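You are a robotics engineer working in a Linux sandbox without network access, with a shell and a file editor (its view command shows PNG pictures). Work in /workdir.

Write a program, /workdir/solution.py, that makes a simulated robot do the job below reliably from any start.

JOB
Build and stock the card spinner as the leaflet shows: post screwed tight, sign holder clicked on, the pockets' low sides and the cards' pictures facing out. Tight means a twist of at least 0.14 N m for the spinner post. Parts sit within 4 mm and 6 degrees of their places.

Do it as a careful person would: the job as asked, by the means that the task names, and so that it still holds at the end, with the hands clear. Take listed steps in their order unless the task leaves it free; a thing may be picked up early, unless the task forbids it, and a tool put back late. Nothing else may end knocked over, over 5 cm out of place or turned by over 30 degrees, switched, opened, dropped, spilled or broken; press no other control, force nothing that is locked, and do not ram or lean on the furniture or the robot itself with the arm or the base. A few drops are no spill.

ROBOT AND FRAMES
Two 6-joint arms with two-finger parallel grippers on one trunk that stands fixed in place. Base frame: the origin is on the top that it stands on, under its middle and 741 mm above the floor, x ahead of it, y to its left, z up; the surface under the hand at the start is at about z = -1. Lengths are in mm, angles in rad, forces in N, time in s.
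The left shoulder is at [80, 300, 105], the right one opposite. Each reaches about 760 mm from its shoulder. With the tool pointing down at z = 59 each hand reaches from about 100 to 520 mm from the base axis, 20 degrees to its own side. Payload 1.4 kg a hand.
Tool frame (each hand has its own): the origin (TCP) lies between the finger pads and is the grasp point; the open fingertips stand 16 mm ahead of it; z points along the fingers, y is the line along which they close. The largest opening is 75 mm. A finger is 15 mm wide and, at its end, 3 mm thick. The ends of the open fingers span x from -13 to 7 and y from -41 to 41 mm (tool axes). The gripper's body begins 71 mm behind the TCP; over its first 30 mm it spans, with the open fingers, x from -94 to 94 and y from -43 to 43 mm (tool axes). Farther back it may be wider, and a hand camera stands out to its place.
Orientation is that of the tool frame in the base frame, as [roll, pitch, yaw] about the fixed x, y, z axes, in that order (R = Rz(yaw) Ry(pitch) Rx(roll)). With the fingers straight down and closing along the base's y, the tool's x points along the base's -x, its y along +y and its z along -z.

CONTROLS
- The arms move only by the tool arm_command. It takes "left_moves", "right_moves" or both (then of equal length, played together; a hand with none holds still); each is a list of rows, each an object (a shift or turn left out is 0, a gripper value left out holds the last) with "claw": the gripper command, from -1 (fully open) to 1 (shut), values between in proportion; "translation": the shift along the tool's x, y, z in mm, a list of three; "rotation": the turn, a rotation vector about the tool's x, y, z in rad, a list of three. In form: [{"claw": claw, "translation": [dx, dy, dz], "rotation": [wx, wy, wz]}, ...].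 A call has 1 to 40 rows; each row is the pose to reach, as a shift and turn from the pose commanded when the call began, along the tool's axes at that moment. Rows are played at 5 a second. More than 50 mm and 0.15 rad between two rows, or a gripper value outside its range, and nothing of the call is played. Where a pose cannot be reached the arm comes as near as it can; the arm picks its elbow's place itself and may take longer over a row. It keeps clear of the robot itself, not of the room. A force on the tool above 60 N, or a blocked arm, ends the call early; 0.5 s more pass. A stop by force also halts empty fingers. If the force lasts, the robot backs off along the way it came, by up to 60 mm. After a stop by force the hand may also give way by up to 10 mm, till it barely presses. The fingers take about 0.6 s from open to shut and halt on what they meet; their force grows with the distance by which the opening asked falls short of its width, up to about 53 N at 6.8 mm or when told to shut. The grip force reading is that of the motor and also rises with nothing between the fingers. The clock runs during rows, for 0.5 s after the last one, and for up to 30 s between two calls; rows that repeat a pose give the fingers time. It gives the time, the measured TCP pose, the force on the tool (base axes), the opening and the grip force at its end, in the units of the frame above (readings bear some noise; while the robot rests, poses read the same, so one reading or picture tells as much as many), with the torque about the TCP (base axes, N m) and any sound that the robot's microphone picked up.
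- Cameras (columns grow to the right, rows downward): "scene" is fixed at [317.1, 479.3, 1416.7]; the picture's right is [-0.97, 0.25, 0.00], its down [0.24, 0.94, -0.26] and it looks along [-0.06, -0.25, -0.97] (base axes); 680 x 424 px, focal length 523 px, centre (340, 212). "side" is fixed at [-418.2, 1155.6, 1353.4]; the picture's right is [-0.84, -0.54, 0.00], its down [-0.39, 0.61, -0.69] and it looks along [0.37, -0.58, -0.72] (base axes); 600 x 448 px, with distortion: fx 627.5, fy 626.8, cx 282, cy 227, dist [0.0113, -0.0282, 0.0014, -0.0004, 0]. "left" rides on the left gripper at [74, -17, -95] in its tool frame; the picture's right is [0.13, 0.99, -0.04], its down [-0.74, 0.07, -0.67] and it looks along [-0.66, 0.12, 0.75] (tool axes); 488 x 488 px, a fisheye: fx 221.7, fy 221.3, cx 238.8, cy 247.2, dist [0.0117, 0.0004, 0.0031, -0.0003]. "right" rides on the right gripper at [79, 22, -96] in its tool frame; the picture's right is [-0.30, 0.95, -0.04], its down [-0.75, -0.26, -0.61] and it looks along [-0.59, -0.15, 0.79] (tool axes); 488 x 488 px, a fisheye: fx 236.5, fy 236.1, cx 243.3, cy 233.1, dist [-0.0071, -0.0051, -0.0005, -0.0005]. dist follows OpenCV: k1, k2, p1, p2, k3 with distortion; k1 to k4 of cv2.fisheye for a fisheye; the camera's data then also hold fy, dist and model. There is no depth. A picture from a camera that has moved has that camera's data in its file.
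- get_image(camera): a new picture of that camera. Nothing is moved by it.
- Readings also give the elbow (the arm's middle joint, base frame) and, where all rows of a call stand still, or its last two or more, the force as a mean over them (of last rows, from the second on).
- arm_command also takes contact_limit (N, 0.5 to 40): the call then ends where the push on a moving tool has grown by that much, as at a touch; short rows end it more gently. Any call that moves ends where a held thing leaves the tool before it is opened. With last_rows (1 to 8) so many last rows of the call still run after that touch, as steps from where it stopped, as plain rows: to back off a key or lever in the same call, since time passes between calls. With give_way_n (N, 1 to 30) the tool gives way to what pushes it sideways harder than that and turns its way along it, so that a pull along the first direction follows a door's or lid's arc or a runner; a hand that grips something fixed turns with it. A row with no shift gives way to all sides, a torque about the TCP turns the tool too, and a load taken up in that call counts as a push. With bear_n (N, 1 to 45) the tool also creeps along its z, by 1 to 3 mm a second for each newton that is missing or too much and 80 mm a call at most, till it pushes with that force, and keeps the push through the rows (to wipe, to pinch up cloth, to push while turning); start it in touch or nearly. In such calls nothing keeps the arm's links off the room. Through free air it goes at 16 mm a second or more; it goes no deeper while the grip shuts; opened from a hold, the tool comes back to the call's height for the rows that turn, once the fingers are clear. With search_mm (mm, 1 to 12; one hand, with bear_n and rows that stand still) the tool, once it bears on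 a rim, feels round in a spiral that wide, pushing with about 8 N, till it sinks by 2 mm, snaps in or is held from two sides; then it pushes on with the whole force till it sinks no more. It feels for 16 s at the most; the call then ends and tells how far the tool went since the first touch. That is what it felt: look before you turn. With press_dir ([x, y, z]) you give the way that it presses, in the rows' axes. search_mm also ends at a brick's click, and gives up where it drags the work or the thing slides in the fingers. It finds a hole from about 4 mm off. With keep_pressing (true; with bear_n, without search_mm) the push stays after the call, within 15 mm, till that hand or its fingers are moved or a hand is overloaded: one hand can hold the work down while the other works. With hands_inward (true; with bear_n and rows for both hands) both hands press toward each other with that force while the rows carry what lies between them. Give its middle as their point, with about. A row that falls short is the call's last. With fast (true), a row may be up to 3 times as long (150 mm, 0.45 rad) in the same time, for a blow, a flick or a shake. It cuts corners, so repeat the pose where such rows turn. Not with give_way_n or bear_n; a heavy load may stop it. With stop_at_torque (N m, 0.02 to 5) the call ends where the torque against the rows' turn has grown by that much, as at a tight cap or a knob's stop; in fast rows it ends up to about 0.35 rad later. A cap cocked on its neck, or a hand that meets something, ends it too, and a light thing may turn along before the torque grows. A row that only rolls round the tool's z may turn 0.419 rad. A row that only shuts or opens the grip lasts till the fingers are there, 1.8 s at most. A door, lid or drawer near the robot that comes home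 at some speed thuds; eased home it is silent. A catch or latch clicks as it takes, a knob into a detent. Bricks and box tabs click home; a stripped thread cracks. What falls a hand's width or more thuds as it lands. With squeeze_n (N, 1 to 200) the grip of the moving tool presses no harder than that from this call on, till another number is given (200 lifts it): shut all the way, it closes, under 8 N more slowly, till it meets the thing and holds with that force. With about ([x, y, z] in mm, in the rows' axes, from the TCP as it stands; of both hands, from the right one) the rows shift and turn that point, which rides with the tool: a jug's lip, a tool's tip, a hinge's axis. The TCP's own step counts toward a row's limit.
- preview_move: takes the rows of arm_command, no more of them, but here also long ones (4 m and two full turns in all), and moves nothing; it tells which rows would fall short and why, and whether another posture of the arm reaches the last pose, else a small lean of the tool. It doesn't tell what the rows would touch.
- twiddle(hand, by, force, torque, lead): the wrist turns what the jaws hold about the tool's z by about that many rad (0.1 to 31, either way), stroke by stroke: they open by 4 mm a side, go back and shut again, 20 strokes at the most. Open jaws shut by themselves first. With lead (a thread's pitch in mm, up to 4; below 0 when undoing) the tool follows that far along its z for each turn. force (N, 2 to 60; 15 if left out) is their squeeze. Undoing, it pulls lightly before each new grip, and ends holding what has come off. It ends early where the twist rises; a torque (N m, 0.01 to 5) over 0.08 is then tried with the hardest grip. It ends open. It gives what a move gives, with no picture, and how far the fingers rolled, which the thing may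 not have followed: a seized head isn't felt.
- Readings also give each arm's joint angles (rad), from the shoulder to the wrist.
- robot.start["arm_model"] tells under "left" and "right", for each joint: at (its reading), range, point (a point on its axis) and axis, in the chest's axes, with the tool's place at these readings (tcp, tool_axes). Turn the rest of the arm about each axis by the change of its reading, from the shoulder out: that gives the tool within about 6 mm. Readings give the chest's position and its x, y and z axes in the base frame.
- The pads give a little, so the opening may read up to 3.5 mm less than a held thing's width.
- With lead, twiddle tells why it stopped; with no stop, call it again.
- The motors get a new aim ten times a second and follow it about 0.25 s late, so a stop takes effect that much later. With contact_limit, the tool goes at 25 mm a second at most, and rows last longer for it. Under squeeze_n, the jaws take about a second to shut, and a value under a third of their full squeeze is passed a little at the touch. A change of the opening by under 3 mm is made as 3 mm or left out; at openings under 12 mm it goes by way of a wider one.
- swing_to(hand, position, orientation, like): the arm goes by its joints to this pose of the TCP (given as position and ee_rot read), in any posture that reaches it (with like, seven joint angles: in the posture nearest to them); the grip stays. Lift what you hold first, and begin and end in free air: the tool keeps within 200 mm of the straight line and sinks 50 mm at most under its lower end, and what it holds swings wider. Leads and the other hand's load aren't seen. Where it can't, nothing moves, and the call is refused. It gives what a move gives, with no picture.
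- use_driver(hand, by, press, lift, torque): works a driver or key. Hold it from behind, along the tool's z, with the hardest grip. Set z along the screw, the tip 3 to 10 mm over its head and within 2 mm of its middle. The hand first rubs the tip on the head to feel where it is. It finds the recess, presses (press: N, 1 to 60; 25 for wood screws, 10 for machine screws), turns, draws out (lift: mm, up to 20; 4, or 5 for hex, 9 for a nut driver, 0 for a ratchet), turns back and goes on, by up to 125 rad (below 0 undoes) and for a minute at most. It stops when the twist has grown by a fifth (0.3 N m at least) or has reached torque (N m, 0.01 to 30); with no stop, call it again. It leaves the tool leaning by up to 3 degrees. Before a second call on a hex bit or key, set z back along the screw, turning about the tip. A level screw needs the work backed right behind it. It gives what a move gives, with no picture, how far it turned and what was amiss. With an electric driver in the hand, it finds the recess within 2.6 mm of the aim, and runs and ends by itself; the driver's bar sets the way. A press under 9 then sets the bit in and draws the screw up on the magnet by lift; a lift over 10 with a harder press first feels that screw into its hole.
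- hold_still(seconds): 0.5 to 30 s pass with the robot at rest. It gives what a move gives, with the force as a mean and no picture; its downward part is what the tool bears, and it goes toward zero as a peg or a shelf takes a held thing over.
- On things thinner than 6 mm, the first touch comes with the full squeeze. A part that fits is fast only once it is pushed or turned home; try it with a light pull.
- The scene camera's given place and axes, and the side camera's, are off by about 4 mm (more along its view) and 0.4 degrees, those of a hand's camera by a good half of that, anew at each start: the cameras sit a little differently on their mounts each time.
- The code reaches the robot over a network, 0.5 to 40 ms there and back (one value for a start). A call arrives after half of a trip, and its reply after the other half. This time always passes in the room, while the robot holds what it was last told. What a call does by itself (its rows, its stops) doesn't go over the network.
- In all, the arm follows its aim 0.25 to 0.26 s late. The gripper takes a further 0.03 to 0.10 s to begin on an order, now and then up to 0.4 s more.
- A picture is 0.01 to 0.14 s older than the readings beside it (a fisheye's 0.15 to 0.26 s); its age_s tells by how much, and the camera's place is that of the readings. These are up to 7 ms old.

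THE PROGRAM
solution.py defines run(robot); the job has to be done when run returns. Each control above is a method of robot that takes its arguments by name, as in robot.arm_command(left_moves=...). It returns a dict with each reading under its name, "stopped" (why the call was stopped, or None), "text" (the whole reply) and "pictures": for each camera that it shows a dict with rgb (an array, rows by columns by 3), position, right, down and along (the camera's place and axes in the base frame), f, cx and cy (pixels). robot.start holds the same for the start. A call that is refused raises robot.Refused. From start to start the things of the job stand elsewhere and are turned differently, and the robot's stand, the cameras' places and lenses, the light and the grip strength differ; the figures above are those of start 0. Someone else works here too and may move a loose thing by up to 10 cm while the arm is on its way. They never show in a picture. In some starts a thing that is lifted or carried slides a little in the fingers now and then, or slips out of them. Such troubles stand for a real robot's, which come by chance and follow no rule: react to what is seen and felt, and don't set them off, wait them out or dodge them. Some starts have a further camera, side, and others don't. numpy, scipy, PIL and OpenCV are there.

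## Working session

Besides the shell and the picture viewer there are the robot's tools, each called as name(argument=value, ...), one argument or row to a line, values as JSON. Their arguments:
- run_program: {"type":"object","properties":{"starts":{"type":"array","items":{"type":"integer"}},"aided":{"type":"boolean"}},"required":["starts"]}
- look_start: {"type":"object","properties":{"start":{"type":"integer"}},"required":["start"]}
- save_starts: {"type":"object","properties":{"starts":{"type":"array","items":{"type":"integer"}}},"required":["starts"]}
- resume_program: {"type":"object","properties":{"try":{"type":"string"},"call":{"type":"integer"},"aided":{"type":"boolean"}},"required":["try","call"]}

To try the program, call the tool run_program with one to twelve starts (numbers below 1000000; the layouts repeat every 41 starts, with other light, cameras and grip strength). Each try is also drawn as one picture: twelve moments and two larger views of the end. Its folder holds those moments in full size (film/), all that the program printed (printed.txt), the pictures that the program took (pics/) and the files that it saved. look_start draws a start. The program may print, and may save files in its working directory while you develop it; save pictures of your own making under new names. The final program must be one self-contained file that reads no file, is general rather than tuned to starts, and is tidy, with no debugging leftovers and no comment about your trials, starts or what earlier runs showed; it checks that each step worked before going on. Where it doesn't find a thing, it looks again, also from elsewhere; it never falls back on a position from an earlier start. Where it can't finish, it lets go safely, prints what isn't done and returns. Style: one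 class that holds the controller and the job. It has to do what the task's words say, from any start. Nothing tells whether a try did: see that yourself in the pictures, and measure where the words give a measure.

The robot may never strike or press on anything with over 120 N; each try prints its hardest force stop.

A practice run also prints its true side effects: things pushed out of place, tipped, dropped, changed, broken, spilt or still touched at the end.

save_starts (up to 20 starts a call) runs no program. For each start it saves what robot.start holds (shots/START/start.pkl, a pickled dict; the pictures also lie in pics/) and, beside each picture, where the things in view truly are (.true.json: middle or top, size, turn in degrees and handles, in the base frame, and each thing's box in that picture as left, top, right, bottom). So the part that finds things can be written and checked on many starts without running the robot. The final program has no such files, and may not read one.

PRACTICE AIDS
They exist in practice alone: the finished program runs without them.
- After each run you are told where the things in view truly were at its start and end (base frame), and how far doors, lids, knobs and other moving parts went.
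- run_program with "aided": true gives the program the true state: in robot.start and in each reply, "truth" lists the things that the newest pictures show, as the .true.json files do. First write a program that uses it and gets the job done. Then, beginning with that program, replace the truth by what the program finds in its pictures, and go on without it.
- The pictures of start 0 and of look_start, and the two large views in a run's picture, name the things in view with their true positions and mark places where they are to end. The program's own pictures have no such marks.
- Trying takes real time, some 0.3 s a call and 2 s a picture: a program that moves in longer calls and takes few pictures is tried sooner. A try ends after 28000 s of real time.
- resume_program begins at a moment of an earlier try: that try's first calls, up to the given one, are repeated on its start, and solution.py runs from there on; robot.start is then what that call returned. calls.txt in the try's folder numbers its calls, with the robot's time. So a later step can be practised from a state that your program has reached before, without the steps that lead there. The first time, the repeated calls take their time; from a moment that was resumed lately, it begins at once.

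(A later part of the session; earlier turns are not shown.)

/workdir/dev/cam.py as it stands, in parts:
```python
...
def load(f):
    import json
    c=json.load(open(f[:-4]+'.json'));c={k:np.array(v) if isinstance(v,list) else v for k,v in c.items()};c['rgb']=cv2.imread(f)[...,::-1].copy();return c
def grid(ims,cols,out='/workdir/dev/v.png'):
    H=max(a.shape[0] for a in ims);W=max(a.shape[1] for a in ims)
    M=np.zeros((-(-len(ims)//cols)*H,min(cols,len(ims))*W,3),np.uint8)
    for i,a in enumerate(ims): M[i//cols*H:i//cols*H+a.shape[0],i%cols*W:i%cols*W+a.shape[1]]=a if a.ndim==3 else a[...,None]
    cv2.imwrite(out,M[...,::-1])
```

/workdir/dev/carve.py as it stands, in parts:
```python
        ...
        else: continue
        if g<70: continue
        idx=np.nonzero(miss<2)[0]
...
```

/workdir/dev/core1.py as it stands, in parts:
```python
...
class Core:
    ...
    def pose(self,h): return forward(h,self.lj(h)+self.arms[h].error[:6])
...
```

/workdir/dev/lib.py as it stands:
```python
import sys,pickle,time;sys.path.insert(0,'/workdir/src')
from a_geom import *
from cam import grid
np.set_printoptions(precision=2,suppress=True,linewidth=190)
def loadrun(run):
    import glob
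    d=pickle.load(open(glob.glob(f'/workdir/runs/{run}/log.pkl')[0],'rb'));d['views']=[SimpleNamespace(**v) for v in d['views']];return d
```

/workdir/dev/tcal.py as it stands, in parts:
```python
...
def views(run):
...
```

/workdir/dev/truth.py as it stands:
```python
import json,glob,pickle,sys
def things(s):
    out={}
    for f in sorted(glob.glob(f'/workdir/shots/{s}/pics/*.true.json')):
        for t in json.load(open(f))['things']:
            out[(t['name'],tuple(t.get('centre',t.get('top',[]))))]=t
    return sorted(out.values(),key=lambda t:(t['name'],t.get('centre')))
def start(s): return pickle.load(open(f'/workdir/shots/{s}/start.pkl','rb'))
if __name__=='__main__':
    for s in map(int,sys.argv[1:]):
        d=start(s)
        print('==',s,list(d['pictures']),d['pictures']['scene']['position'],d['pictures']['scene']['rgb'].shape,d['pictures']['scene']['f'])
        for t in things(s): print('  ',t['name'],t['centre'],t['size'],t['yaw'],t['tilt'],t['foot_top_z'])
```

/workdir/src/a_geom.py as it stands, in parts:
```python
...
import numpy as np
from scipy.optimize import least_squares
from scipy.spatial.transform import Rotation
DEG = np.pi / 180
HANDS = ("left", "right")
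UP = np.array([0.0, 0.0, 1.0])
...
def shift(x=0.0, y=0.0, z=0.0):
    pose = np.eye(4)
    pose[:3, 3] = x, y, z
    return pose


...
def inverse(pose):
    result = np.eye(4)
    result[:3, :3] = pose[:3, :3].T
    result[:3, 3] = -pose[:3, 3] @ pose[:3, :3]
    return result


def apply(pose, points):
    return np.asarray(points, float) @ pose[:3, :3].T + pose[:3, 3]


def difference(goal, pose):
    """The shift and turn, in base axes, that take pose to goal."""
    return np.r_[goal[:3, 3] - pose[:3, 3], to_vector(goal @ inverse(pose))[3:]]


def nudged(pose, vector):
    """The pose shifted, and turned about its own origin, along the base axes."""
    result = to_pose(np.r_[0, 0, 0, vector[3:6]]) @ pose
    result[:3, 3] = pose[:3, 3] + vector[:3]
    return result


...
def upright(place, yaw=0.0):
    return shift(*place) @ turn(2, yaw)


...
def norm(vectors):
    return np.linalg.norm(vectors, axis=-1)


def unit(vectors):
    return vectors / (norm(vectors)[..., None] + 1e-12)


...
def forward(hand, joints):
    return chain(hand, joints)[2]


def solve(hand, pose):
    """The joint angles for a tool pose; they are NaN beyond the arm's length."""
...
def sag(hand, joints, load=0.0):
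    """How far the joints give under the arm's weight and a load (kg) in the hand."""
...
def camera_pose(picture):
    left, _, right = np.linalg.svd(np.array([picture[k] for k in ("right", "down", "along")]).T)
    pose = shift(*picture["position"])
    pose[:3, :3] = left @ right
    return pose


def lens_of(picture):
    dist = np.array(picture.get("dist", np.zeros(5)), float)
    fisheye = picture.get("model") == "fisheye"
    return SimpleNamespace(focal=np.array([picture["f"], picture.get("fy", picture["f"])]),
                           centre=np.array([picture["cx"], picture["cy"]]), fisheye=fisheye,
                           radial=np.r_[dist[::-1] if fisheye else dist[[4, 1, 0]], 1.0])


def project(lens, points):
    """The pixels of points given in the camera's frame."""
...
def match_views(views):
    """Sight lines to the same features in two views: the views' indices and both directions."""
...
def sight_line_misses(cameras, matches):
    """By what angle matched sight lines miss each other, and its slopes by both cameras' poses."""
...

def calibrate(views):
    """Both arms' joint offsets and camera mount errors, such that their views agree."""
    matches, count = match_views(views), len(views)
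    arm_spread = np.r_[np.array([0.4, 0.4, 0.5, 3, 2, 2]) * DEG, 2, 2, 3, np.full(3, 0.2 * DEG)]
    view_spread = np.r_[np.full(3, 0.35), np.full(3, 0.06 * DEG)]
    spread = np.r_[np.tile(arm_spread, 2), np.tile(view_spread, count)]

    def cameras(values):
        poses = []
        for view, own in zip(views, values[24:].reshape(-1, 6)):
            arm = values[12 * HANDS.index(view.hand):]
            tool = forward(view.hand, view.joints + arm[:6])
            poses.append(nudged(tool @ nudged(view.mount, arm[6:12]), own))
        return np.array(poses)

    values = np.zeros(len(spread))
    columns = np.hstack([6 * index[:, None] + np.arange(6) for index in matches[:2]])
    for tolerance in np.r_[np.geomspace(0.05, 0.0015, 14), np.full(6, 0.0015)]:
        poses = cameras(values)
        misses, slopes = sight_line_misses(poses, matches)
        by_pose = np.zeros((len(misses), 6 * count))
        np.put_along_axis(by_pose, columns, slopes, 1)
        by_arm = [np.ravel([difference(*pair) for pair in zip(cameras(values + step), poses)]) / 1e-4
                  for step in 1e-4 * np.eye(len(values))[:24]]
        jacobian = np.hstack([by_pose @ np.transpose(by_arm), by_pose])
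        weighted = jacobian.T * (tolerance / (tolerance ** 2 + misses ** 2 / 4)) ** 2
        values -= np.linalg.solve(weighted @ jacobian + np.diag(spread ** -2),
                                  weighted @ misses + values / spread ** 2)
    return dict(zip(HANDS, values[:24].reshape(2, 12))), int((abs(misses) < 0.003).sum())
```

View /workdir/dev/v.png

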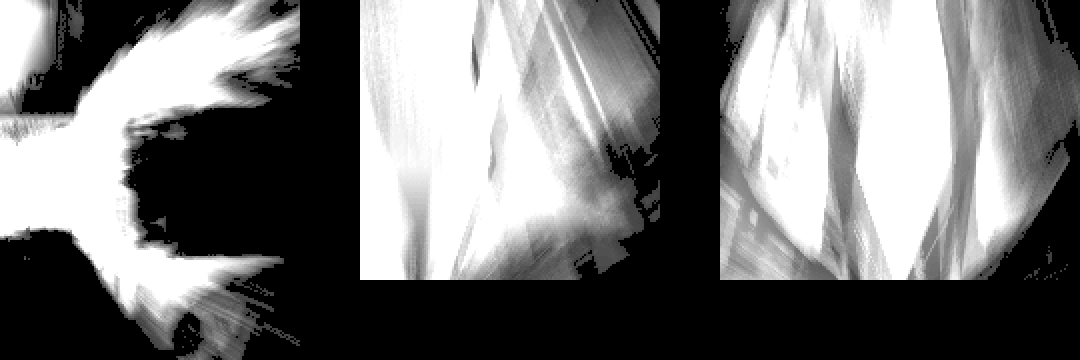

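```bash
cd /workdir/dev && sed -i 's/if g<70: continue/if abs(g-40)>2: continue/; s/;print(Counter.*$//; s/miss<2/miss<3/g' carve.py && python3 carve.py
```

```text
18
12
6 x[-9.  1.] y[22. 24.]
0 x[-15.   3.] y[21. 27.] x[-12.   2.] y[-25. -22.]
-6 x[-20.   3.] y[21. 31.] x[-20.   3.] y[-28. -21.]
-12 x[-27.   4.] y[21. 31.] x[-26.   3.] y[-31. -21.]
-18 x[-33.   2.] y[21. 33.] x[-33.   4.] y[-34. -21.]
-24 x[-38.   5.] y[22. 36.] x[-38.   4.] y[-37. -21.]
-30 x[-43.   5.] y[22. 40.] x[-45.   4.] y[-43. -21.]
-36 x[-51.   4.] y[22. 44.] x[-54.   4.] y[-47. -21.]
-42 x[-62.   5.] y[23. 49.] x[-62.   9.] y[-56. -21.]
-48 x[-72.   2.] y[24. 38.] x[-75.  10.] y[-56. -20.]
-54 x[-89.   3.] y[25. 45.] x[-88.   3.] y[-59. -12.]
-60 x[-94.   4.] y[ 0. 52.] x[-93.   3.] y[-55.   0.]
-66 x[-85.   8.] y[ 0. 44.] x[-86.   8.] y[-53.   0.]
-72 x[-95.   3.] y[ 0. 40.] x[-92.   5.] y[-53.   0.]
-78 x[-95.  -5.] y[ 0. 43.] x[-92.   1.] y[-55.   0.]
-84 x[-94. -16.] y[ 0. 36.] x[-93.  -6.] y[-40.   0.]
-90 x[-92. -24.] y[ 0. 25.] x[-92. -23.] y[-29.   0.]
-96 x[-92. -28.] y[ 0. 24.] x[-93. -26.] y[-29.   0.]
-102 x[-93. -40.] y[ 0. 22.] x[-92. -39.] y[-28.   0.]
-108 x[-72. -24.] y[ 0. 23.] x[-74. -44.] y[-21.   0.]
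```

View /workdir/dev/v.png

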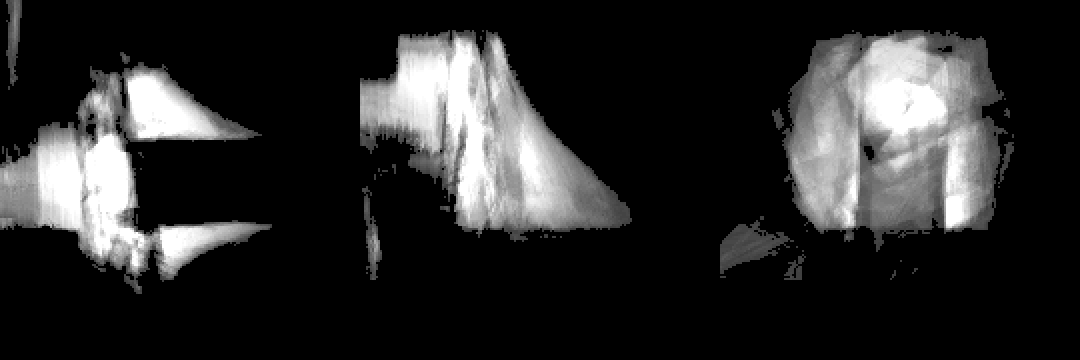

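```bash
cd /workdir/dev && cat > t1.py <<'E'
from lib import *
ims=[]
def plane(v,T,o,a,b,w,h,res=0.2):
    X,Y=np.meshgrid(np.arange(w[0],w[1],res),np.arange(h[0],h[1],res))
    P=np.array(o)+X[...,None]*np.array(a)+Y[...,None]*np.array(b)
    uv=project(v.lens,apply(inverse(v.pose)@T,P)).astype(np.float32)
    im=cv2.remap(v.rgb,uv[...,0],uv[...,1],cv2.INTER_CUBIC)
    for x in range(-100,100,10):
        for y in range(-100,100,10):
            cv2.circle(im,(int((x-w[0])/res),int((y-h[0])/res)),3 if x==y==0 else 1,(255,0,0),-1)
    return im
for run in ('008_start25','008_start4'):
    d=loadrun(run)
    for v in d['views']:
        o='left' if v.hand=='right' else 'right'
        if v.tag=='portrait': T,g=v.tools[o]
        elif v.tag=='own': T,g=v.tools[v.hand]
        else: continue
        c=(inverse(T)@v.pose)[:3,3]
        if (v.tag=='own' and g>70) or (v.tag=='portrait' and abs(unit(c)[1])>.8 and abs(g-40)<2):
            s=np.sign(c[1])*(-1 if v.tag=='own' else 1)
            print(run,v.tag,v.hand,c,g)
            ims.append(plane(v,T,[0,s*g/2,0],[1,0,0],[0,0,1],(-35,15),(-25,25)))
grid(ims[:10],5)
E
python3 t1.py
```

```text
008_start25 portrait right [  98.97 -289.73 -108.  ] 40.2
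008_start25 portrait right [  -6.17 -306.46 -108.2 ] 40.2
008_start25 portrait right [-158.41 -263.6  -108.05] 40.2
008_start25 portrait right [-148.42  266.17 -108.06] 40.2
008_start25 own left [ 81.77 -16.51 -99.68] 74.9
008_start25 portrait left [  98.04  301.01 -111.57] 40.2
008_start25 portrait left [ -10.86  316.68 -111.42] 40.2
008_start25 portrait left [-148.88 -277.75 -112.42] 40.2
008_start25 own right [ 77.91  20.32 -93.82] 74.9
008_start4 portrait right [  93.41 -300.32 -111.53] 40.0
008_start4 portrait right [ -16.08 -312.65 -111.81] 40.0
008_start4 portrait right [-143.1   276.95 -111.37] 40.0
008_start4 own left [  76.67  -16.32 -102.72] 75.0
008_start4 portrait left [  97.22  298.24 -114.32] 40.0
008_start4 portrait left [ -10.8   313.53 -115.29] 40.0
008_start4 portrait left [-147.66 -275.08 -114.95] 40.0
008_start4 own right [  79.02   13.04 -101.27] 75.0
```

View /workdir/dev/v.png

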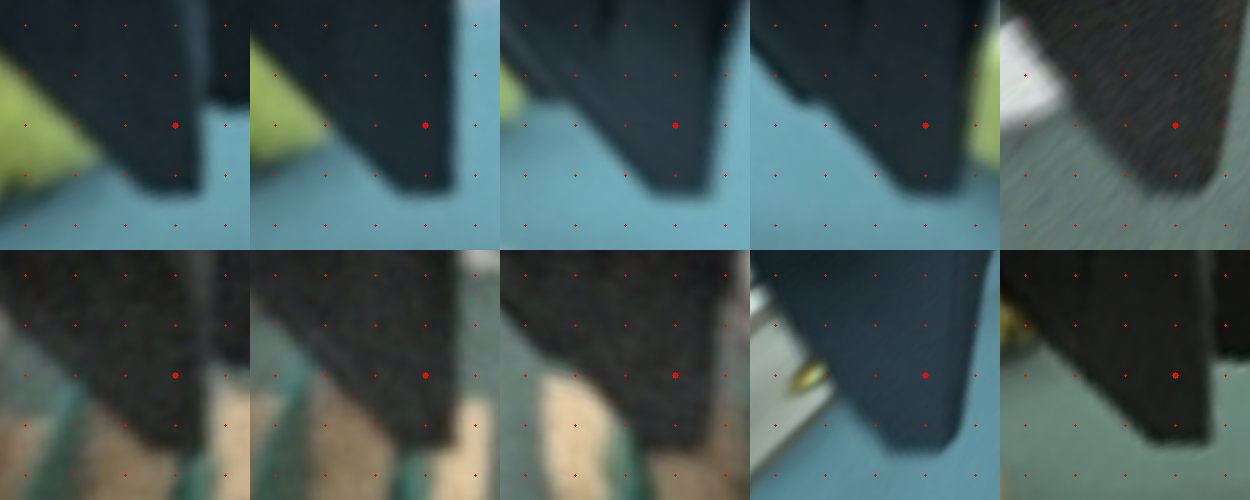

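```bash
cd /workdir/dev && cat > t2.py <<'E'
from lib import *
L=pickle.load(open('../runs/006_start0/log.pkl','rb'))
V=[];last=None
for i,(tag,r) in enumerate(L):
    if 'left_position' in r: last=r
    if i==0: continue
    for h,p in r.get('pictures',{}).items():
        if h not in HANDS: continue
        T=shift(*last[h+'_position']);T[:3,:3]=Rotation.from_euler('xyz',last[h+'_ee_rot']).as_matrix();q=solve(h,T)
        V.append(SimpleNamespace(hand=h,lens=lens_of(p),rgb=np.array(p['rgb']),joints=q+sag(h,q),mount=inverse(T)@camera_pose(p),tag=tag,gap=last[h+'_finger_gap']))
c,n=calibrate(V);print(c,n)
for i,v in enumerate(V):
    v.tool=forward(v.hand,v.joints+c[v.hand][:6]);v.pose=v.tool@nudged(v.mount,c[v.hand][6:]);print(i,v.hand[0],v.pose[:3,3].round(),end='; ')
pickle.dump(V,open('v006.pkl','wb'))
E
python3 t2.py
```

```text
{'left': array([-0.  ,  0.  , -0.01, -0.06, -0.  , -0.02, -0.26, -1.46, -2.37,  0.  , -0.  ,  0.  ]), 'right': array([ 0.01,  0.  , -0.02, -0.04, -0.04, -0.07,  2.11, -0.02, -0.26,  0.  ,  0.  , -0.  ])} 10529
0 l [279. 275. 243.]; 1 l [237. 309. 251.]; 2 l [167. 310. 241.]; 3 l [165. 312. 164.]; 4 l [204. 314. 170.]; 5 l [199. 311. 243.]; 6 l [282. 423. 229.]; 7 l [256. 424. 169.]; 8 l [180. 378. 123.]; 9 l [294. 455. 182.]; 10 l [292. 464. 246.]; 11 l [260. 208. 243.]; 12 l [311. 183. 209.]; 13 l [238. 201. 162.]; 14 l [237. 202. 114.]; 15 l [183. 214. 104.]; 16 l [239. 149. 126.]; 17 l [239. 149. 174.]; 18 l [261. 132. 117.]; 19 l [168. 176. 178.]; 20 l [189. 132. 190.]; 21 l [231.  75. 219.]; 22 l [130. -78. 222.]; 23 l [ 76. -83. 132.]; 24 l [ 73.  25. 122.]; 25 l [136. 110. 123.]; 26 l [248. 146. 123.]; 27 l [199. 123. 220.]; 28 l [204. 281. 241.]; 29 r [ 258. -283.  240.]; 30 r [ 250. -327.  252.]; 31 r [ 280. -364.  176.]; 32 r [ 370.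 -362.  178.]; 33 r [ 152. -329.  171.]; 34 r [ 123. -298.  165.]; 35 r [ 123. -298.  165.]; 36 r [ 123. -297.  254.]; 37 r [ 187. -254.  260.]; 
```

```bash
cd /workdir/dev && cat >> lib.py <<'E'
def plane(v,o,a,b,w,h,res=0.2,step=10,T=np.eye(4),dots=True):
    """rectified view of the plane o + X a + Y b, Y upward in the picture"""
    X,Y=np.meshgrid(np.arange(w[0],w[1],res),np.arange(h[1],h[0],-res))
    P=np.array(o)+X[...,None]*np.array(a)+Y[...,None]*np.array(b)
    uv=project(v.lens,apply(inverse(v.pose)@T,P)).astype(np.float32)
    im=cv2.remap(v.rgb,uv[...,0],uv[...,1],cv2.INTER_LANCZOS4)
    if dots:
      for y in range(-300,300,step):
        for x in range(-300,300,step):
            cv2.circle(im,(int((x-w[0])/res),int((h[1]-y)/res)),2 if x==y==0 else 1,(255,0,0),-1)
        if y%(2*step)==0: cv2.putText(im,str(y),(0,int((h[1]-y)/res)+4),0,.35,(255,255,0))
    return im
def side(v,o,w,h,**k):
    a=unit(np.cross(np.array(o)-v.pose[:3,3],UP));return plane(v,o,a,UP,w,h,**k)
E
cat > t3.py <<'E'
from lib import *
V=pickle.load(open('v006.pkl','rb'))
r=.25
ims=[side(V[18],[379,178,0],(-30,30),(-10,130),res=r),side(V[14],[331,315,0],(-22,22),(-10,130),res=r),side(V[8],[331,315,0],(-22,22),(-10,130),res=r),
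np.vstack([side(V[8],[279,331,0],(-30,30),(-10,60),res=r),side(V[15],[223,329,0],(-30,30),(-20,50),res=r)]),
np.vstack([side(V[8],[300,475,0],(-30,30),(-10,60),res=r),side(V[14],[279,331,0],(-30,30),(-10,60),res=r)]),
plane(V[14],[396,327,0],[-.07,-1,0],UP,(-42,42),(-10,130),res=r)]
grid([np.hstack(ims)],1)
E
python3 t3.py
```

```text
(no output)
```

View /workdir/dev/v.png

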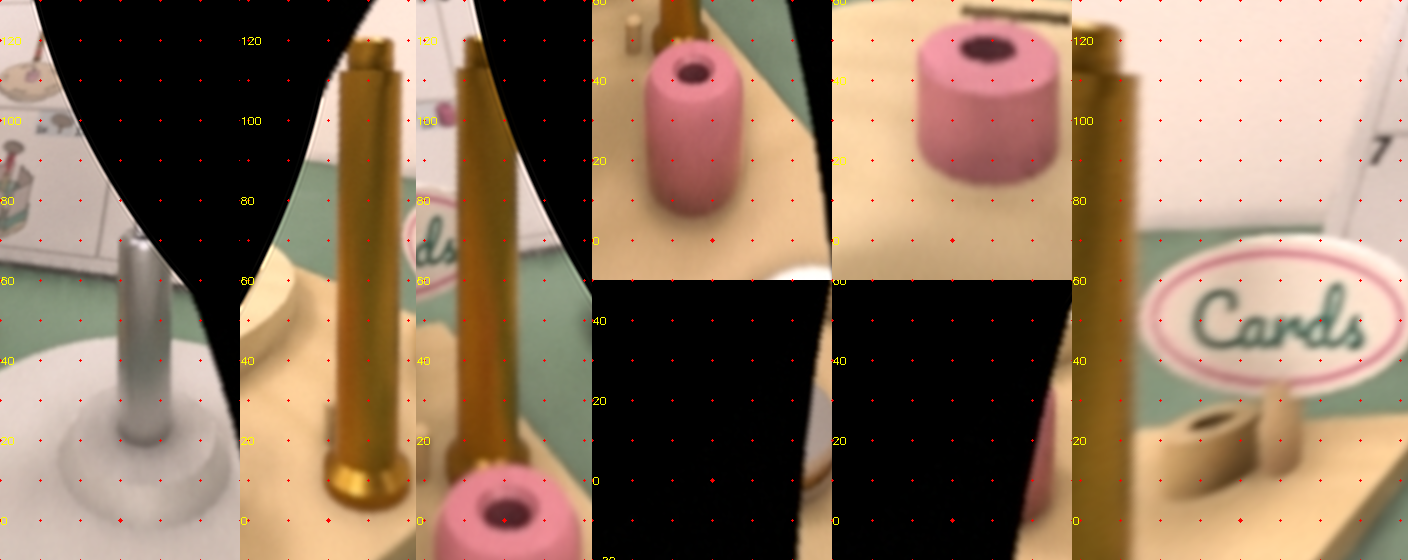

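```bash
cd /workdir && cat runs/006_start0/pics/000_scene.json; echo; cat shots/0/pics/000_scene.json; echo; tail -c 1500 runs/006_start0/printed.txt; python3 -c "
import cv2,numpy as np
for n in ('scene','left'):
  a=cv2.imread(f'runs/006_start0/pics/000_{n}.png').astype(int);b=cv2.imread(f'shots/0/pics/000_{n}.png').astype(int);print(abs(a-b).mean())
"; cat dev/tcal.py
```

```text
{"position": [317.1, 479.3, 1416.7], "right": [-0.9681, 0.2507, 0.0], "down": [0.2422, 0.9355, -0.2572], "along": [-0.0645, -0.249, -0.9663], "f": 523.4, "cx": 340.0, "cy": 212.0, "age_s": 0.066}
{"position": [317.1, 479.3, 1416.7], "right": [-0.9681, 0.2507, 0.0], "down": [0.2422, 0.9355, -0.2572], "along": [-0.0645, -0.249, -0.9663], "f": 523.4, "cx": 340.0, "cy": 212.0, "age_s": 0.066}
.2  2.4 -2.3] [ 0.2 -0.1  0.4] F [-1.0, -1.1, 0.3] T [-0.02, -0.01, 0.06] gap 75.0 0.0  t 80.3
r go [ 360. -296.  180.] err [0.  0.8 0. ] [0.1 0.  0.1] F [2.6, -0.8, 1.1] T [0.0, -0.01, 0.07] gap 75.0 0.1  t 81.9
r go [ 300. -250.  170.] err [1.5 0.8 0.7] [-0.1 -0.3 -0.4] F [1.6, 0.1, -0.2] T [-0.01, -0.02, -0.01] gap 75.0 0.2  t 84.6
r go [ 300. -270.   90.] err [-0.3 -0.2  1.1] [-0.2 -0.1  0. ] F [-0.2, 0.3, 0.5] T [-0.02, 0.06, 0.01] gap 75.0 0.1  t 86.1
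r go [ 330. -270.   90.] err [0.  0.1 0.3] [ 0.1 -0.3 -0. ] F [-0.9, -0.7, 0.0] T [0.02, 0.01, -0.02] gap 75.0 0.0  t 88.1
r go [ 220. -270.   90.] err [1.  2.2 0.1] [0.4 0.1 0.2] F [1.1, 0.0, -0.1] T [0.02, 0.0, 0.02] gap 75.0 0.1  t 91.0
r go [ 180. -230.   80.] err [ 22.3 -22.3   5.9] [ 0.4  0.1 14.5] F [3.0, -1.5, 1.2] T [0.05, 0.05, 0.03] gap 75.0 0.0  t 91.9 right hand out of reach, approached as far as the arm can: row 2 (row 2: the arm would meet the robot's body; short by 4.0 mm and 0.035 rad)
r go [ 180. -170.   80.] err [ 22.1 -82.3   5.7] [ 0.4  0.  34.5] F [0.5, -0.8, -0.3] T [0.03, 0.04, 0.05] gap 75.0 0.1  t 92.7 right hand out of reach, approached as far as the arm can: row 1 (row 1: the arm would meet the robot's body; short by 20.0 mm and 0.122 rad)
r go [ 180. -170.  170.] err [ 23.3 -81.8   4.8] [ 0.5 -0.2 34.4] F [-1.0, -0.3, -0.7] T [0.03, -0.03, -0.03] gap 75.0 0.0  t 94.4
r go [ 260. -170.  175.] err [  6.5 -39.8   5.8] [ 0.3  0.4 34.5] F [-0.5, 0.2, -0.5] T [-0.01, 0.01, 0.01] gap 75.0 0.1  t 95.9
0.0
0.0
import sys,pickle,time;sys.path.insert(0,'../src')
from a_geom import *
np.set_printoptions(precision=2,suppress=True,linewidth=190)
def rp(d,h):
    T=shift(*d[h+'_position']);T[:3,:3]=Rotation.from_euler('xyz',d[h+'_ee_rot']).as_matrix();return T
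def views(run):
    L=pickle.load(open(run+'/log.pkl','rb'));V=[];j1={}
    for t,d in L:
        for h in HANDS:
            T=rp(d,h);q=solve(h,T);j1[h]=np.clip(j1.get(h,q[0]),q[0]-FIRST_JOINT_PLAY,q[0]+FIRST_JOINT_PLAY)
            if h in d['pictures'] and t!='start':
                p=d['pictures'][h];q=q+sag(h,q);q[0]=j1[h]
                V.append(SimpleNamespace(hand=h,joints=q,mount=inverse(T)@camera_pose(p),lens=lens_of(p),rgb=p['rgb']))
    return V
if __name__=='__main__':
  for run in sys.argv[1:]:
    V=views(run);rng=np.random.default_rng(0);out=[]
    idx=rng.permutation(40)
    for k in range(4):
        t=time.time();sel=idx[k*10:k*10+10];c,n=calibrate([V[i] for i in sel]+[V[40+i] for i in sel])
        row=[]
        for h in HANDS:
            q=np.array([0,.6,-.1,.8,.2,.3]);T=forward(h,q+c[h][:6]*[0,1,1,1,1,1]);row+=[difference(T,forward(h,q))*[1,1,1,57,57,57],c[h][6:9]]
        out.append(np.r_[np.concatenate(row),(c['left'][0]-c['right'][0])/DEG])
    print(run[-7:],n,round(time.time()-t,1),'mean',np.mean(out,0));print('                  sd',np.std(out,0,ddof=1))
```

```bash
cd /workdir && cat > src/b_shape.py <<'E'


# ---------------------------------------------------------------------------- shapes

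def stroke(start, end, spacing=2.5):
    """Points along a straight edge, each with the edge's direction."""
    start, way = np.asarray(start, float), np.subtract(end, start)
    count = int(np.clip(norm(way) / spacing, 1, 24))
    points = start + (np.arange(count)[:, None] + 0.5) / count * way
    return np.hstack([points, np.tile(unit(way), (count, 1))])


def rim(radius, height, count=None):
    """Points round a level circle, each with the circle's direction."""
    angles = np.linspace(0, 2 * np.pi, count or int(np.clip(2.5 * radius, 12, 120)), endpoint=False)
    cos, sin = np.cos(angles), np.sin(angles)
    return np.stack([radius * cos, radius * sin, height + 0 * cos, -sin, cos, 0 * cos], 1)


def moved(pose, edges):
    return np.hstack([apply(pose, edges[:, :3]), unit(edges[:, 3:] @ pose[:3, :3].T)])


def hull(corners, edges=(), flank=None):
    """A convex piece: the planes that bound it, its edges and, if it is round, its flank."""
    planes = np.unique(ConvexHull(corners).equations.round(5), axis=0)
    return SimpleNamespace(planes=planes, corners=np.asarray(corners, float), edges=list(edges),
                           flank=flank)


def box(xs, ys, zs):
    corners = np.array(list(itertools.product(xs, ys, zs)), float)
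    return hull(corners, [stroke(a, b) for a, b in itertools.combinations(corners, 2)
                          if (a != b).sum() == 1])


def drum(radius, bottom, top, top_radius=None):
    ends = [(radius, bottom), (top_radius or radius, top)]
    return hull(np.vstack([rim(*end, 24)[:, :3] for end in ends]), [rim(*end) for end in ends], ends)


def shape_of(pieces, marks=()):
    """A thing's shape, from convex pieces and the edges of its holes and prints."""
    corners = np.vstack([piece.corners for piece in pieces])
    middle = (corners.min(0) + corners.max(0)) / 2
    shape = SimpleNamespace(planes=np.vstack([piece.planes for piece in pieces]),
                            firsts=np.cumsum([0] + [len(piece.planes) for piece in pieces[:-1]]),
                            flanks=[piece.flank for piece in pieces if piece.flank],
                            corners=corners, middle=middle, reach=norm(corners - middle).max())
    edges = np.vstack([np.zeros((0, 6))] + [edge for piece in pieces for edge in piece.edges])
    edges = edges[np.unique(edges[:, :3].round(1), axis=0, return_index=True)[1]]
    across = unit(np.cross(edges[:, 3:], [0.3, 0.5, 0.8]))
    solid = sum(distance_to(shape, edges[:, :3] + np.cos(angle) * across
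                            + np.sin(angle) * np.cross(across, edges[:, 3:])) < 0
                for angle in np.arange(12) * np.pi / 6)
    shape.edges = np.vstack([edges[(solid != 6) & (solid != 12)], *marks])    # without the seams
    return shape


def distance_to(shape, points):
    """How far outside a shape points lie that are given in its frame."""
    outside = points @ shape.planes[:, :3].T + shape.planes[:, 3]
    return np.maximum.reduceat(outside, shape.firsts, axis=-1).min(-1)


def hidden(points, eye, bodies):
    """Which points cannot be seen from the eye for the bodies, each a shape and its pose."""
    result = np.zeros(len(points), bool)
    ways, lengths = unit(points - eye), norm(points - eye)
    for shape, pose in bodies:
        middle = apply(pose, shape.middle) - eye
        near = ~result & (norm(ways * np.clip(ways @ middle, 0, lengths)[:, None] - middle) < shape.reach)
        if near.any():
            outside = shape.planes[:, :3] @ apply(inverse(pose), eye) + shape.planes[:, 3] + 0.1
            slope = ways[near] @ pose[:3, :3] @ shape.planes[:, :3].T + 1e-9
            crossing = -outside / slope
            enter = np.maximum.reduceat(np.where(slope < 0, crossing, 0), shape.firsts, axis=1)
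            leave = np.minimum.reduceat(np.where(slope > 0, crossing, np.inf), shape.firsts, axis=1)
            result[near] = (enter < np.minimum(leave, lengths[near, None])).any(1)
    return result


def outline(shape, eye):
    """A shape's edges and the silhouettes of its round pieces, for an eye in its frame."""
    edges = [shape.edges]
    for (low_radius, low), (high_radius, high) in shape.flanks:
        radius = low_radius + (high_radius - low_radius) * (eye[2] - low) / (high - low)
        if abs(radius) < norm(eye[:2]):
            for side in (-1, 1):
                angle = np.arctan2(eye[1], eye[0]) + side * np.arccos(radius / norm(eye[:2]))
                way = np.array([np.cos(angle), np.sin(angle), 0])
                edges.append(stroke(low_radius * way + low * UP, high_radius * way + high * UP))
    return np.vstack(edges)


def finger(side):
    """A finger, with its pad in the plane y = 0."""
    sections = [[(x, side * y, z) for x in (back, 6.5) for y in (0, thickness)] for z, back, thickness
                in ((14.5, -5.5, 3), (0, -18, 6.5), (-22, -39, 16), (-43, -65, 35), (-58, -94, 36))]
    return shape_of([hull(a + b) for a, b in zip(sections, sections[1:])])


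FINGERS = {side: finger(side) for side in (-1, 1)}
PALM = shape_of([box((-95, 8), (-58, 58), (-82, -57)), box((-76, -13), (-31, 31), (-200, -82))])


def gripper(tool, gap):
    """A gripper's bodies."""
    return [(PALM, tool)] + [(FINGERS[side], tool @ shift(y=side * gap / 2)) for side in FINGERS]
E
cat > src/c_fit.py <<'E'


# ---------------------------------------------------------------------------- fitting

def pixels_of(view, points):
    return project(view.lens, apply(inverse(view.pose), points))


def sample(image, pixels):
    """The image's values at an array of pixels."""
    flat = pixels.reshape(-1, 2).astype(np.float32)
    rows = np.resize(flat, (len(flat) // 512 + 1, 512, 2))
    values = cv2.remap(image, rows, None, cv2.INTER_LINEAR)
    return values.reshape(-1, *image.shape[2:])[:len(flat)].reshape(pixels.shape[:-1] + image.shape[2:])


def prepare(view):
    """Adds to a view the tones that edges are sought in, and where it shows anything."""
    view.tones = cv2.GaussianBlur(np.log(view.rgb.astype(np.float32) + 30), (0, 0), 0.6)
    rows, columns = np.indices(view.rgb.shape[:2])
    off_centre = norm(np.dstack([columns, rows]) - view.lens.centre)
    lit = np.percentile(off_centre[cv2.medianBlur(view.rgb, 5).max(2) > 25], 99.9) - 9
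    view.shown = cv2.erode(np.float32(off_centre < lit), np.ones((7, 7)), borderValue=0)
    return view


def in_sight(view, points, bodies):
    seen = sample(view.shown, pixels_of(view, points)) > 0.5
    seen[seen] = ~hidden(points[seen], view.pose[:3, 3], view.robot + bodies)
    return seen


def find_edges(view, shape, pose, bodies, span):
    """The picture's strongest edges within a span (mm) across the outline of a posed shape.

    For each point of the outline it gives the point, its shift in the picture per mm that it
    moves, and the edges' offsets (pixels) and strengths."""
    edges = moved(pose, outline(shape, apply(inverse(pose), view.pose[:3, 3])))
    edges = edges[in_sight(view, edges[:, :3], bodies + [(shape, pose)])]
    pixels = pixels_of(view, edges[:, :3])
    slopes = pixels_of(view, edges[:, None, :3] + np.eye(3)) - pixels[:, None]
    along = unit(np.einsum("ni,nij->nj", edges[:, 3:], slopes))
    across = along[:, ::-1] * [1, -1]
    slopes = np.einsum("nij,nj->ni", slopes, across)
    reach = min(3 + np.ceil(span * norm(slopes).max(initial=0)), 30)
    steps = np.arange(-reach - 1, reach + 1.1, 0.5)
    lines = pixels[:, None] + steps[:, None] * across[:, None]
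    tones = sum(sample(view.tones, lines + side * along[:, None]) for side in (-1, 0, 1)) / 3
    change = tones[:, 2:] - tones[:, :-2]
    grey = change.mean(2)
    change = np.hypot(grey, 1.5 * norm(change - grey[..., None]))
    before, at, after = change[:, :-2], change[:, 1:-1], change[:, 2:]
    peaks = at * (at > before) * (at >= after) * (sample(view.shown, lines[:, 2:-2]) > 0.5)
    offsets = steps[2:-2] + np.clip(0.25 * (after - before) / (2 * at - before - after + 1e-9), -1, 1)
    strengths = peaks ** 2 / (peaks ** 2 + 0.035 ** 2)
    best = np.argsort(-strengths * (1 - 0.3 * abs(offsets) / reach), axis=1)[:, :5]
    return (edges[:, :3], slopes, np.take_along_axis(offsets, best, 1),
            np.take_along_axis(strengths, best, 1))


def fit(views, shape, pose, spread, bodies=(), pivot=None):
    """Moves a shape onto its edges in the views.

    The spread tells how far it may shift and turn (base axes, about the pivot), and grow. The
    result holds the pose, the growth, the share of the outline that lies on edges, and the doubt
    that is left in each of the seven."""
    spread, total, rng = np.maximum(spread, 1e-6), np.zeros(7), np.random.default_rng(0)
    pivot = shape.middle if pivot is None else pivot
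    start, bodies = pose @ shift(*pivot), list(bodies)
    span = 2 * (spread[:3].max() + spread[3:].max() * shape.reach / 2)
    for width in (1.0, 0.4, 0.15, 0.0, 0.0):
        found = [find_edges(view, shape, pose, bodies, width * span + abs(total[6]) * shape.reach)
                 for view in views]
        points, slopes, offsets, strengths = map(np.concatenate, zip(*found))
        levers = points - apply(pose, pivot)
        jacobian = np.hstack([slopes, np.cross(levers, slopes), (levers * slopes).sum(1)[:, None]])
        offsets = offsets - jacobian[:, 6:] * total[6]
        blur = np.maximum(0.8, 0.3 * width * norm(jacobian * spread))[:, None]
        step = np.zeros(7)
        if width:
            some = rng.permutation(len(points))[:500]
            tries = np.vstack([step, rng.normal(size=(500, 7)) * spread * width])
            misses = ((tries @ jacobian[some].T)[..., None] - offsets[some]) / blur[some]
            scores = (strengths[some] / (1 + misses ** 2)).max(2).sum(1)
            step = tries[np.argmax(scores * (1 - 0.004 * norm((total + tries) / spread) ** 2))]
        for tolerance in np.geomspace(1.3, 0.7, 6):
            misses = offsets - (jacobian @ step)[:, None]
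            weights = strengths * np.exp(-0.5 * (misses / (tolerance * blur)) ** 2)
            share = weights.max(1).sum() / (len(points) + 1)
            weights *= strengths / (weights.sum(1)[:, None] + 0.15) / (2 * blur) ** 2
            normal = jacobian.T * weights.sum(1) @ jacobian + np.diag(spread ** -2)
            step = step + np.linalg.solve(normal, jacobian.T @ (weights * misses).sum(1)
                                          - (total + step) / spread ** 2)
        total = total + step
        pose = nudged(start, total) @ shift(*-np.asarray(pivot))
    return SimpleNamespace(pose=pose, growth=total[6], share=share, count=len(points),
                           doubt=np.sqrt(np.diag(np.linalg.inv(normal))))
E
sed -i 's/^from scipy.optimize import least_squares/from scipy.spatial import ConvexHull/' src/a_geom.py
cat > dev/lib.py <<'E'
import sys,pickle,time,glob
for _f in sorted(glob.glob('/workdir/src/[a-m]_*.py')): exec(compile(open(_f).read(),_f,'exec'))
from cam import grid
np.set_printoptions(precision=2,suppress=True,linewidth=190)
def loadrun(run):
    d=pickle.load(open(glob.glob(f'/workdir/runs/{run}/log.pkl')[0],'rb'));d['views']=[prepare(SimpleNamespace(**v)) for v in d['views']]
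    for v in d['views']: v.robot=[b for h in HANDS for b in gripper(*v.tools[h])]
    return d
def plane(v,o,a,b,w,h,res=0.2,step=10,T=np.eye(4),dots=True):
    """rectified view of the plane o + X a + Y b, Y upward in the picture"""
    X,Y=np.meshgrid(np.arange(w[0],w[1],res),np.arange(h[1],h[0],-res))
    P=np.array(o)+X[...,None]*np.array(a)+Y[...,None]*np.array(b)
    uv=project(v.lens,apply(inverse(v.pose)@T,P)).astype(np.float32)
    im=cv2.remap(v.rgb,uv[...,0],uv[...,1],cv2.INTER_LANCZOS4)
    if dots:
      for y in range(-300,300,step):
        for x in range(-300,300,step):
            cv2.circle(im,(int((x-w[0])/res),int((h[1]-y)/res)),2 if x==y==0 else 1,(255,0,0),-1)
        if y%(2*step)==0: cv2.putText(im,str(y),(0,int((h[1]-y)/res)+4),0,.35,(255,255,0))
    return im
def side(v,o,w,h,**k):
    a=unit(np.cross(np.array(o)-v.pose[:3,3],UP));return plane(v,o,a,UP,w,h,**k)
def zoom(v,P,size,n=300,draw=(),occ=True):
    """upright pinhole view toward P, size mm across, with outlines of (shape,pose) drawn"""
    e=v.pose[:3,3];a=unit(np.array(P)-e);r=unit(np.cross(a,UP));d=np.cross(a,r);D=norm(np.array(P)-e);res=size/n
    X,Y=np.meshgrid((np.arange(n)-n/2)*res,(np.arange(n)-n/2)*res)
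    uv=pixels_of(v,np.array(P)+X[...,None]*r+Y[...,None]*d).astype(np.float32);im=cv2.remap(v.rgb,uv[...,0],uv[...,1],cv2.INTER_LANCZOS4)
    for k,(s,T) in enumerate(draw):
        E=moved(T,outline(s,apply(inverse(T),e)))[:,:3]
        if occ: E=E[in_sight(v,E,list(draw))]
        E=E-e
        for x,y in zip(E@r/(E@a)*D/res+n/2,E@d/(E@a)*D/res+n/2):
            if 0<=x<n-1 and 0<=y<n-1: im[int(y):int(y)+2,int(x):int(x)+2]=[(255,0,0),(0,0,255),(255,255,0)][k%3]
    return im
E
cd dev && cat > t4.py <<'E'
from lib import *
import truth
tt=shape_of([drum(100.5,0,12),drum(18,12,38)],[rim(7.5,38)])
post=shape_of([drum(11.5,0,3),drum(8,3,108),drum(5.5,108,116)])
def go(V,s):
    for h in HANDS:
      W=[v for v in V if v.hand==h]
      for t in truth.things(s):
        if t['name'] in('spinner turntable','spinner post'):
            r=fit(W,tt if 'turn' in t['name'] else post,upright(t['centre'][:2]+t['foot_top_z'][:1]),[8,8,3,0,0,0,.04],pivot=[0,0,0]);print(s,h,t['name'],t['centre'][:2],t['foot_top_z'],t['size'],r.pose[:3,3],round(r.growth,3),round(r.share,2),r.count)
V=pickle.load(open('v006.pkl','rb'))
for v in V: prepare(v);v.robot=gripper(v.tool,v.gap)
go(V,0)
for s in (4,25):
    d=loadrun(f'008_start{s}');V=[v for v in d['views'] if v.tag=='survey']
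    for v in V: e=d['err'][v.hand];v.tool=forward(v.hand,v.joints+e[:6]);v.pose=v.tool@nudged(v.mount,e[6:]);v.robot=gripper(v.tool,v.gap)
    go(V,s)
E
time python3 t4.py
```

```text
0 left spinner post [331.0, 315.0] [8.0, 124.0] [23.0, 23.0, 116.0] [344.05 313.98   5.55] -0.016 0.49 2364
0 left spinner turntable [300.0, 475.0] [8.0, 46.0] [201.0, 201.0, 38.0] [312.59 473.56   7.66] 0.001 0.45 4079
0 right spinner post [331.0, 315.0] [8.0, 124.0] [23.0, 23.0, 116.0] [341.   304.42   5.64] -0.029 0.53 531
0 right spinner turntable [300.0, 475.0] [8.0, 46.0] [201.0, 201.0, 38.0] [312.34 471.41   7.65] 0.01 0.58 1320
4 left spinner post [375.0, 193.0] [8.0, 110.0] [20.0, 20.0, 102.0] [375.9  190.59   7.5 ] -0.129 0.47 1253
4 left spinner turntable [367.0, 303.0] [8.0, 41.0] [175.0, 175.0, 33.0] [368.98 299.95   7.96] -0.13 0.62 1582
4 right spinner post [375.0, 193.0] [8.0, 110.0] [20.0, 20.0, 102.0] [376.25 191.14   5.98] -0.125 0.5 1439
4 right spinner turntable [367.0, 303.0] [8.0, 41.0] [175.0, 175.0, 33.0] [369.61 300.5    7.75] -0.13 0.47 2756
25 left spinner post [358.0, 73.0] [5.0, 115.0] [22.0, 22.0, 110.0] [352.46  71.42   4.27] -0.081 0.42 1654
25 left spinner turntable [352.0, 226.0] [5.0, 41.0] [191.0, 191.0, 36.0] [345.86 224.23   5.61] -0.059 0.55 1838
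25 right spinner post [358.0, 73.0] [5.0, 115.0] [22.0, 22.0, 110.0] [352.85  72.61   2.01] -0.072 0.41 1559
25 right spinner turntable [352.0, 226.0] [5.0, 41.0] [191.0, 191.0, 36.0] [346.91 226.54   4.22] -0.047 0.42 2859
real	0m4.487s
user	0m5.868s
sys	0m0.615s
```

```bash
cd /workdir/dev && cat > t5.py <<'E'
from lib import *
import truth,tcal
tt=shape_of([drum(100.5,0,12),drum(18,12,38)],[rim(7.5,38)])
post=shape_of([drum(11.5,0,3),drum(8,3,108),drum(5.5,108,116)])
foot=shape_of([drum(65.5,0,9),drum(7,20,74)])
for s in (4,10,19,22,26):
    V=tcal.views(f'../runs/007_start{s}')
    L=pickle.load(open(f'../runs/007_start{s}/log.pkl','rb'))
    TT={t['name']:t for _,d in L for t in d.get('truth',[])}
    print(s,{tuple(t['centre']) for _,d in L for t in d.get('truth',[]) if t['name']=='spinner turntable'})
    for h in HANDS:
        W=[v for v in V if v.hand==h][:30];c,n=calibrate(W);e=c[h]
        for v in W: prepare(v);v.tool=forward(v.hand,v.joints+e[:6]);v.pose=v.tool@nudged(v.mount,e[6:]);v.robot=gripper(v.tool,75)
        out=[]
        for nm,sh,w in (('spinner turntable',tt,201),('spinner foot',foot,131)):
            t=TT[nm];k=t['size'][0]/w;p=np.array(t['centre'][:2]+t['foot_top_z'][:1])
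            sh=shape_of([drum(a*k,b*k,d*k) for (a,b),(_,d) in sh.flanks])
            r=fit(W,sh,upright(p),[8,8,3,0,0,0,0],pivot=[0,0,0]);out.append(r.pose[:3,3]-p)
        q=solve(h,tcal.rp(L[0][1],h))
        print('  ',h[0],e[:6]/DEG,*out,'tcp err at start',(forward(h,q+e[:6]+sag(h,q))-forward(h,q))[:3,3])
E
time python3 t5.py
```

```text
4 {(367.0, 303.0, 25.0)}
   l [ 0.   -0.36  0.17 -0.83 -0.2   0.24] [ 0.4  -0.41  1.12] [-0.23  1.02 -1.2 ] tcp err at start [ 1.58 -0.38 -2.58]
   r [ 0.   -0.14 -0.37  1.15  1.4  -0.88] [-8.45 -1.43  4.65] [-7.93  2.26  0.08] tcp err at start [-3.13  4.5  -0.39]
10 {(262.0, 226.0, 27.0)}
   l [ 0.   -0.14  0.43  2.89  1.36 -2.52] [-16.19   1.63   3.81] [-13.64   4.47   0.71] tcp err at start [-14.8    2.12  -1.14]
   r [ 0.   -0.38  0.67  0.24  0.02  0.04] [-5.03 -4.36  1.8 ] [-5.4  -1.89 -1.85] tcp err at start [-2.33  4.52 -3.74]
19 {(375.0, 171.0, 20.0)}
   l [ 0.   -0.19 -0.77  0.16  1.41 -1.64] [1.86 3.89 4.57] [3.88 5.34 1.66] tcp err at start [1.35 2.84 0.67]
   r [ 0.   -0.47  0.13  5.24 -0.17  2.44] [-22.33  -3.19   8.11] [-23.13  -0.69   6.1 ] tcp err at start [-11.35  22.47   2.54]
22 {(353.0, 261.0, 26.0)}
   l [ 0.   -0.52  0.46 -1.58 -1.41 -1.05] [ 3.   -3.4   0.22] [ 0.7  -2.52 -0.53] tcp err at start [ 3.49 -4.89 -3.24]
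   r [ 0.    0.27 -0.18  0.28 -0.43 -3.57] [-0.87 -6.13  0.88] [-3.54 -4.23 -2.34] tcp err at start [-1.4  -4.   -3.88]
26 {(286.0, 261.0, 21.0)}
   l [ 0.   -0.05 -0.1   3.35 -1.36 -0.59] [-16.18  -2.2    5.55] [-18.1   -1.04   5.41] tcp err at start [-14.73  -4.28   0.79]
   r [ 0.   -0.32  0.36 -1.9  -2.34  1.81] [12.06 -8.18 -1.33] [ 7.88 -7.46 -3.19] tcp err at start [ 6.69 -4.16 -4.79]
real	1m12.286s
user	2m10.433s
sys	0m3.717s
```

```bash
cd /workdir && python3 - <<'E'
s=open('src/a_geom.py').read()
a=s.index('def calibrate(views):')
s=s[:a]+'''def true_pose(hand, joints, error):
    """The tool's pose, given an arm's errors: six of the joints, three of its root's place."""
    return shift(*error[6:9]) @ forward(hand, joints + error[:6])


def calibrate(views):
    """Both arms' errors, and six more of each camera's mount, such that their views agree."""
    matches, count = match_views(views), len(views)
    arm_spread = np.r_[np.array([0.4, 0.4, 0.5, 3, 2, 2]) * DEG, 15, 15, 15, 2, 2, 3, [0.2 * DEG] * 3]
    view_spread = np.r_[[0.35] * 3, [0.06 * DEG] * 3]
    spread = np.r_[np.tile(arm_spread, 2), np.tile(view_spread, count)]

    def cameras(values):
        poses = []
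        for view, own in zip(views, values[30:].reshape(-1, 6)):
            error = values[15 * HANDS.index(view.hand):]
            tool = true_pose(view.hand, view.joints, error)
            poses.append(nudged(tool @ nudged(view.mount, error[9:15]), own))
        return np.array(poses)

    values = np.zeros(len(spread))
    columns = np.hstack([6 * index[:, None] + np.arange(6) for index in matches[:2]])
    for tolerance in np.r_[np.geomspace(0.05, 0.0015, 14), np.full(6, 0.0015)]:
        poses = cameras(values)
        misses, slopes = sight_line_misses(poses, matches)
        by_pose = np.zeros((len(misses), 6 * count))
        np.put_along_axis(by_pose, columns, slopes, 1)
        by_arm = [np.ravel([difference(*pair) for pair in zip(cameras(values + step), poses)]) / 1e-4
                  for step in 1e-4 * np.eye(len(values))[:30]]
        jacobian = np.hstack([by_pose @ np.transpose(by_arm), by_pose])
        weighted = jacobian.T * (tolerance / (tolerance ** 2 + misses ** 2 / 4)) ** 2
        values -= np.linalg.solve(weighted @ jacobian + np.diag(spread ** -2),
                                  weighted @ misses + values / spread ** 2)
    calibrate.dbg = values[30:].reshape(-1, 6).std(0) * [1,1,1,57,57,57]
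    return dict(zip(HANDS, values[:30].reshape(2, 15))), int((abs(misses) < 0.003).sum())
'''
open('src/a_geom.py','w').write(s)
E
cd dev && cat > t5.py <<'E'
from lib import *
import truth,tcal
tt=shape_of([drum(100.5,0,12),drum(18,12,38)],[rim(7.5,38)])
foot=shape_of([drum(65.5,0,9),drum(7,20,74)])
for s in (4,10,19,22,26):
    V=tcal.views(f'../runs/007_start{s}')[::2]
    L=pickle.load(open(f'../runs/007_start{s}/log.pkl','rb'))
    TT={t['name']:t for _,d in L for t in d.get('truth',[])}
    c,n=calibrate(V);print(s,n,calibrate.dbg)
    for h in HANDS:
        W=[v for v in V if v.hand==h];e=c[h]
        for v in W: prepare(v);v.tool=true_pose(v.hand,v.joints,e);v.pose=v.tool@nudged(v.mount,e[9:]);v.robot=gripper(v.tool,75)
        out=[]
        for nm,sh,w in (('spinner turntable',tt,201),('spinner foot',foot,131)):
            t=TT[nm];k=t['size'][0]/w;p=np.array(t['centre'][:2]+t['foot_top_z'][:1])
            sh=shape_of([drum(a*k,b*k,d*k) for (a,b),(_,d) in sh.flanks])
            r=fit(W,sh,upright(p),[8,8,3,0,0,0,0],pivot=[0,0,0]);out.append(r.pose[:3,3]-p)
        q=np.array([0,.45,-.3,1.42,0,0])
        print('  ',h[0],e[:6]/DEG,e[6:9],e[9:12],*out,'home',(true_pose(h,q+sag(h,q),e)-forward(h,q))[:3,3])
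E
time python3 t5.py
```

```text
4 33990 [0.29 0.35 0.38 0.05 0.06 0.07]
   l [ 0.16 -0.04 -0.21 -0.7  -0.15  0.26] [-4.09 -1.2   0.95] [ 0.69  0.78 -5.41] [-2.85 -0.77  1.62] [-2.79  0.59 -0.7 ] home [-1.39 -0.49 -1.95]
   r [-0.19 -0.06 -0.3   1.05  1.4  -0.97] [ 4.09  1.2  -0.95] [ 2.54  1.16 -6.96] [-2.22 -0.54  1.79] [-2.59  2.09 -1.83] home [-0.19  3.42 -1.93]
10 39723 [0.52 0.41 0.55 0.07 0.06 0.08]
   l [-0.22  0.05 -0.03  3.16  1.36 -2.55] [ 3.73 -2.16 -0.57] [-1.08 -1.26  1.54] [-12.41  -1.92   3.42] [-10.66   0.36   0.27] home [-10.28  -1.44  -1.12]
   r [ 0.25 -0.24  0.3   0.53  0.09  0.08] [-3.73  2.16  0.57] [-1.33  0.7   0.03] [-11.55  -1.07   4.1 ] [-10.87   1.92   0.17] home [-8.21  3.94 -1.99]
19 40026 [0.55 0.5  0.43 0.07 0.06 0.1 ]
   l [-0.23 -0.11 -0.66 -0.14  1.44 -1.71] [-13.28  -1.4    2.59] [ 1.27 -0.02  0.36] [-10.86   0.47   5.85] [-9.52  0.31  3.  ] home [-11.22   0.07   2.21]
   r [ 0.14 -0.23 -0.47  5.7  -0.13  2.5 ] [13.28  1.4  -2.59] [-1.21  1.51 -2.8 ] [-10.29  -0.02   6.44] [-10.41   2.41   4.04] home [-9.66  3.7   2.59]
22 51070 [0.48 0.46 0.45 0.07 0.05 0.07]
   l [ 0.01 -0.24  0.35 -1.47 -1.51 -1.1 ] [-1.18 -2.02  1.2 ] [-0.7  -0.37 -0.05] [ 0.66 -5.6   0.07] [-1.23 -5.07 -1.35] home [ 2.53 -7.14 -3.05]
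   r [-0.02  0.34 -0.55  0.51 -0.55 -3.62] [ 1.18  2.02 -1.2 ] [-2.12  0.79 -0.76] [ 1.09 -4.61  0.73] [-1.82 -3.11 -2.15] home [ 0.29 -2.47 -4.  ]
26 49732 [0.5  0.5  0.58 0.05 0.06 0.07]
   l [-0.15  0.2  -0.73  3.8  -1.34 -0.52] [12.51 -2.5  -4.41] [-3.28  0.29 -0.12] [-3.01 -5.12  0.96] [-5.97 -4.49  1.53] home [-1.48 -7.64 -2.69]
   r [ 0.24 -0.13  0.2  -1.82 -2.37  1.83] [-12.51   2.5    4.41] [-3.51  1.83 -0.01] [-2.25 -4.12  2.77] [-5.76 -3.3   0.73] home [-6.66 -1.49 -0.19]
real	1m3.534s
user	1m52.465s
sys	0m3.368s
```

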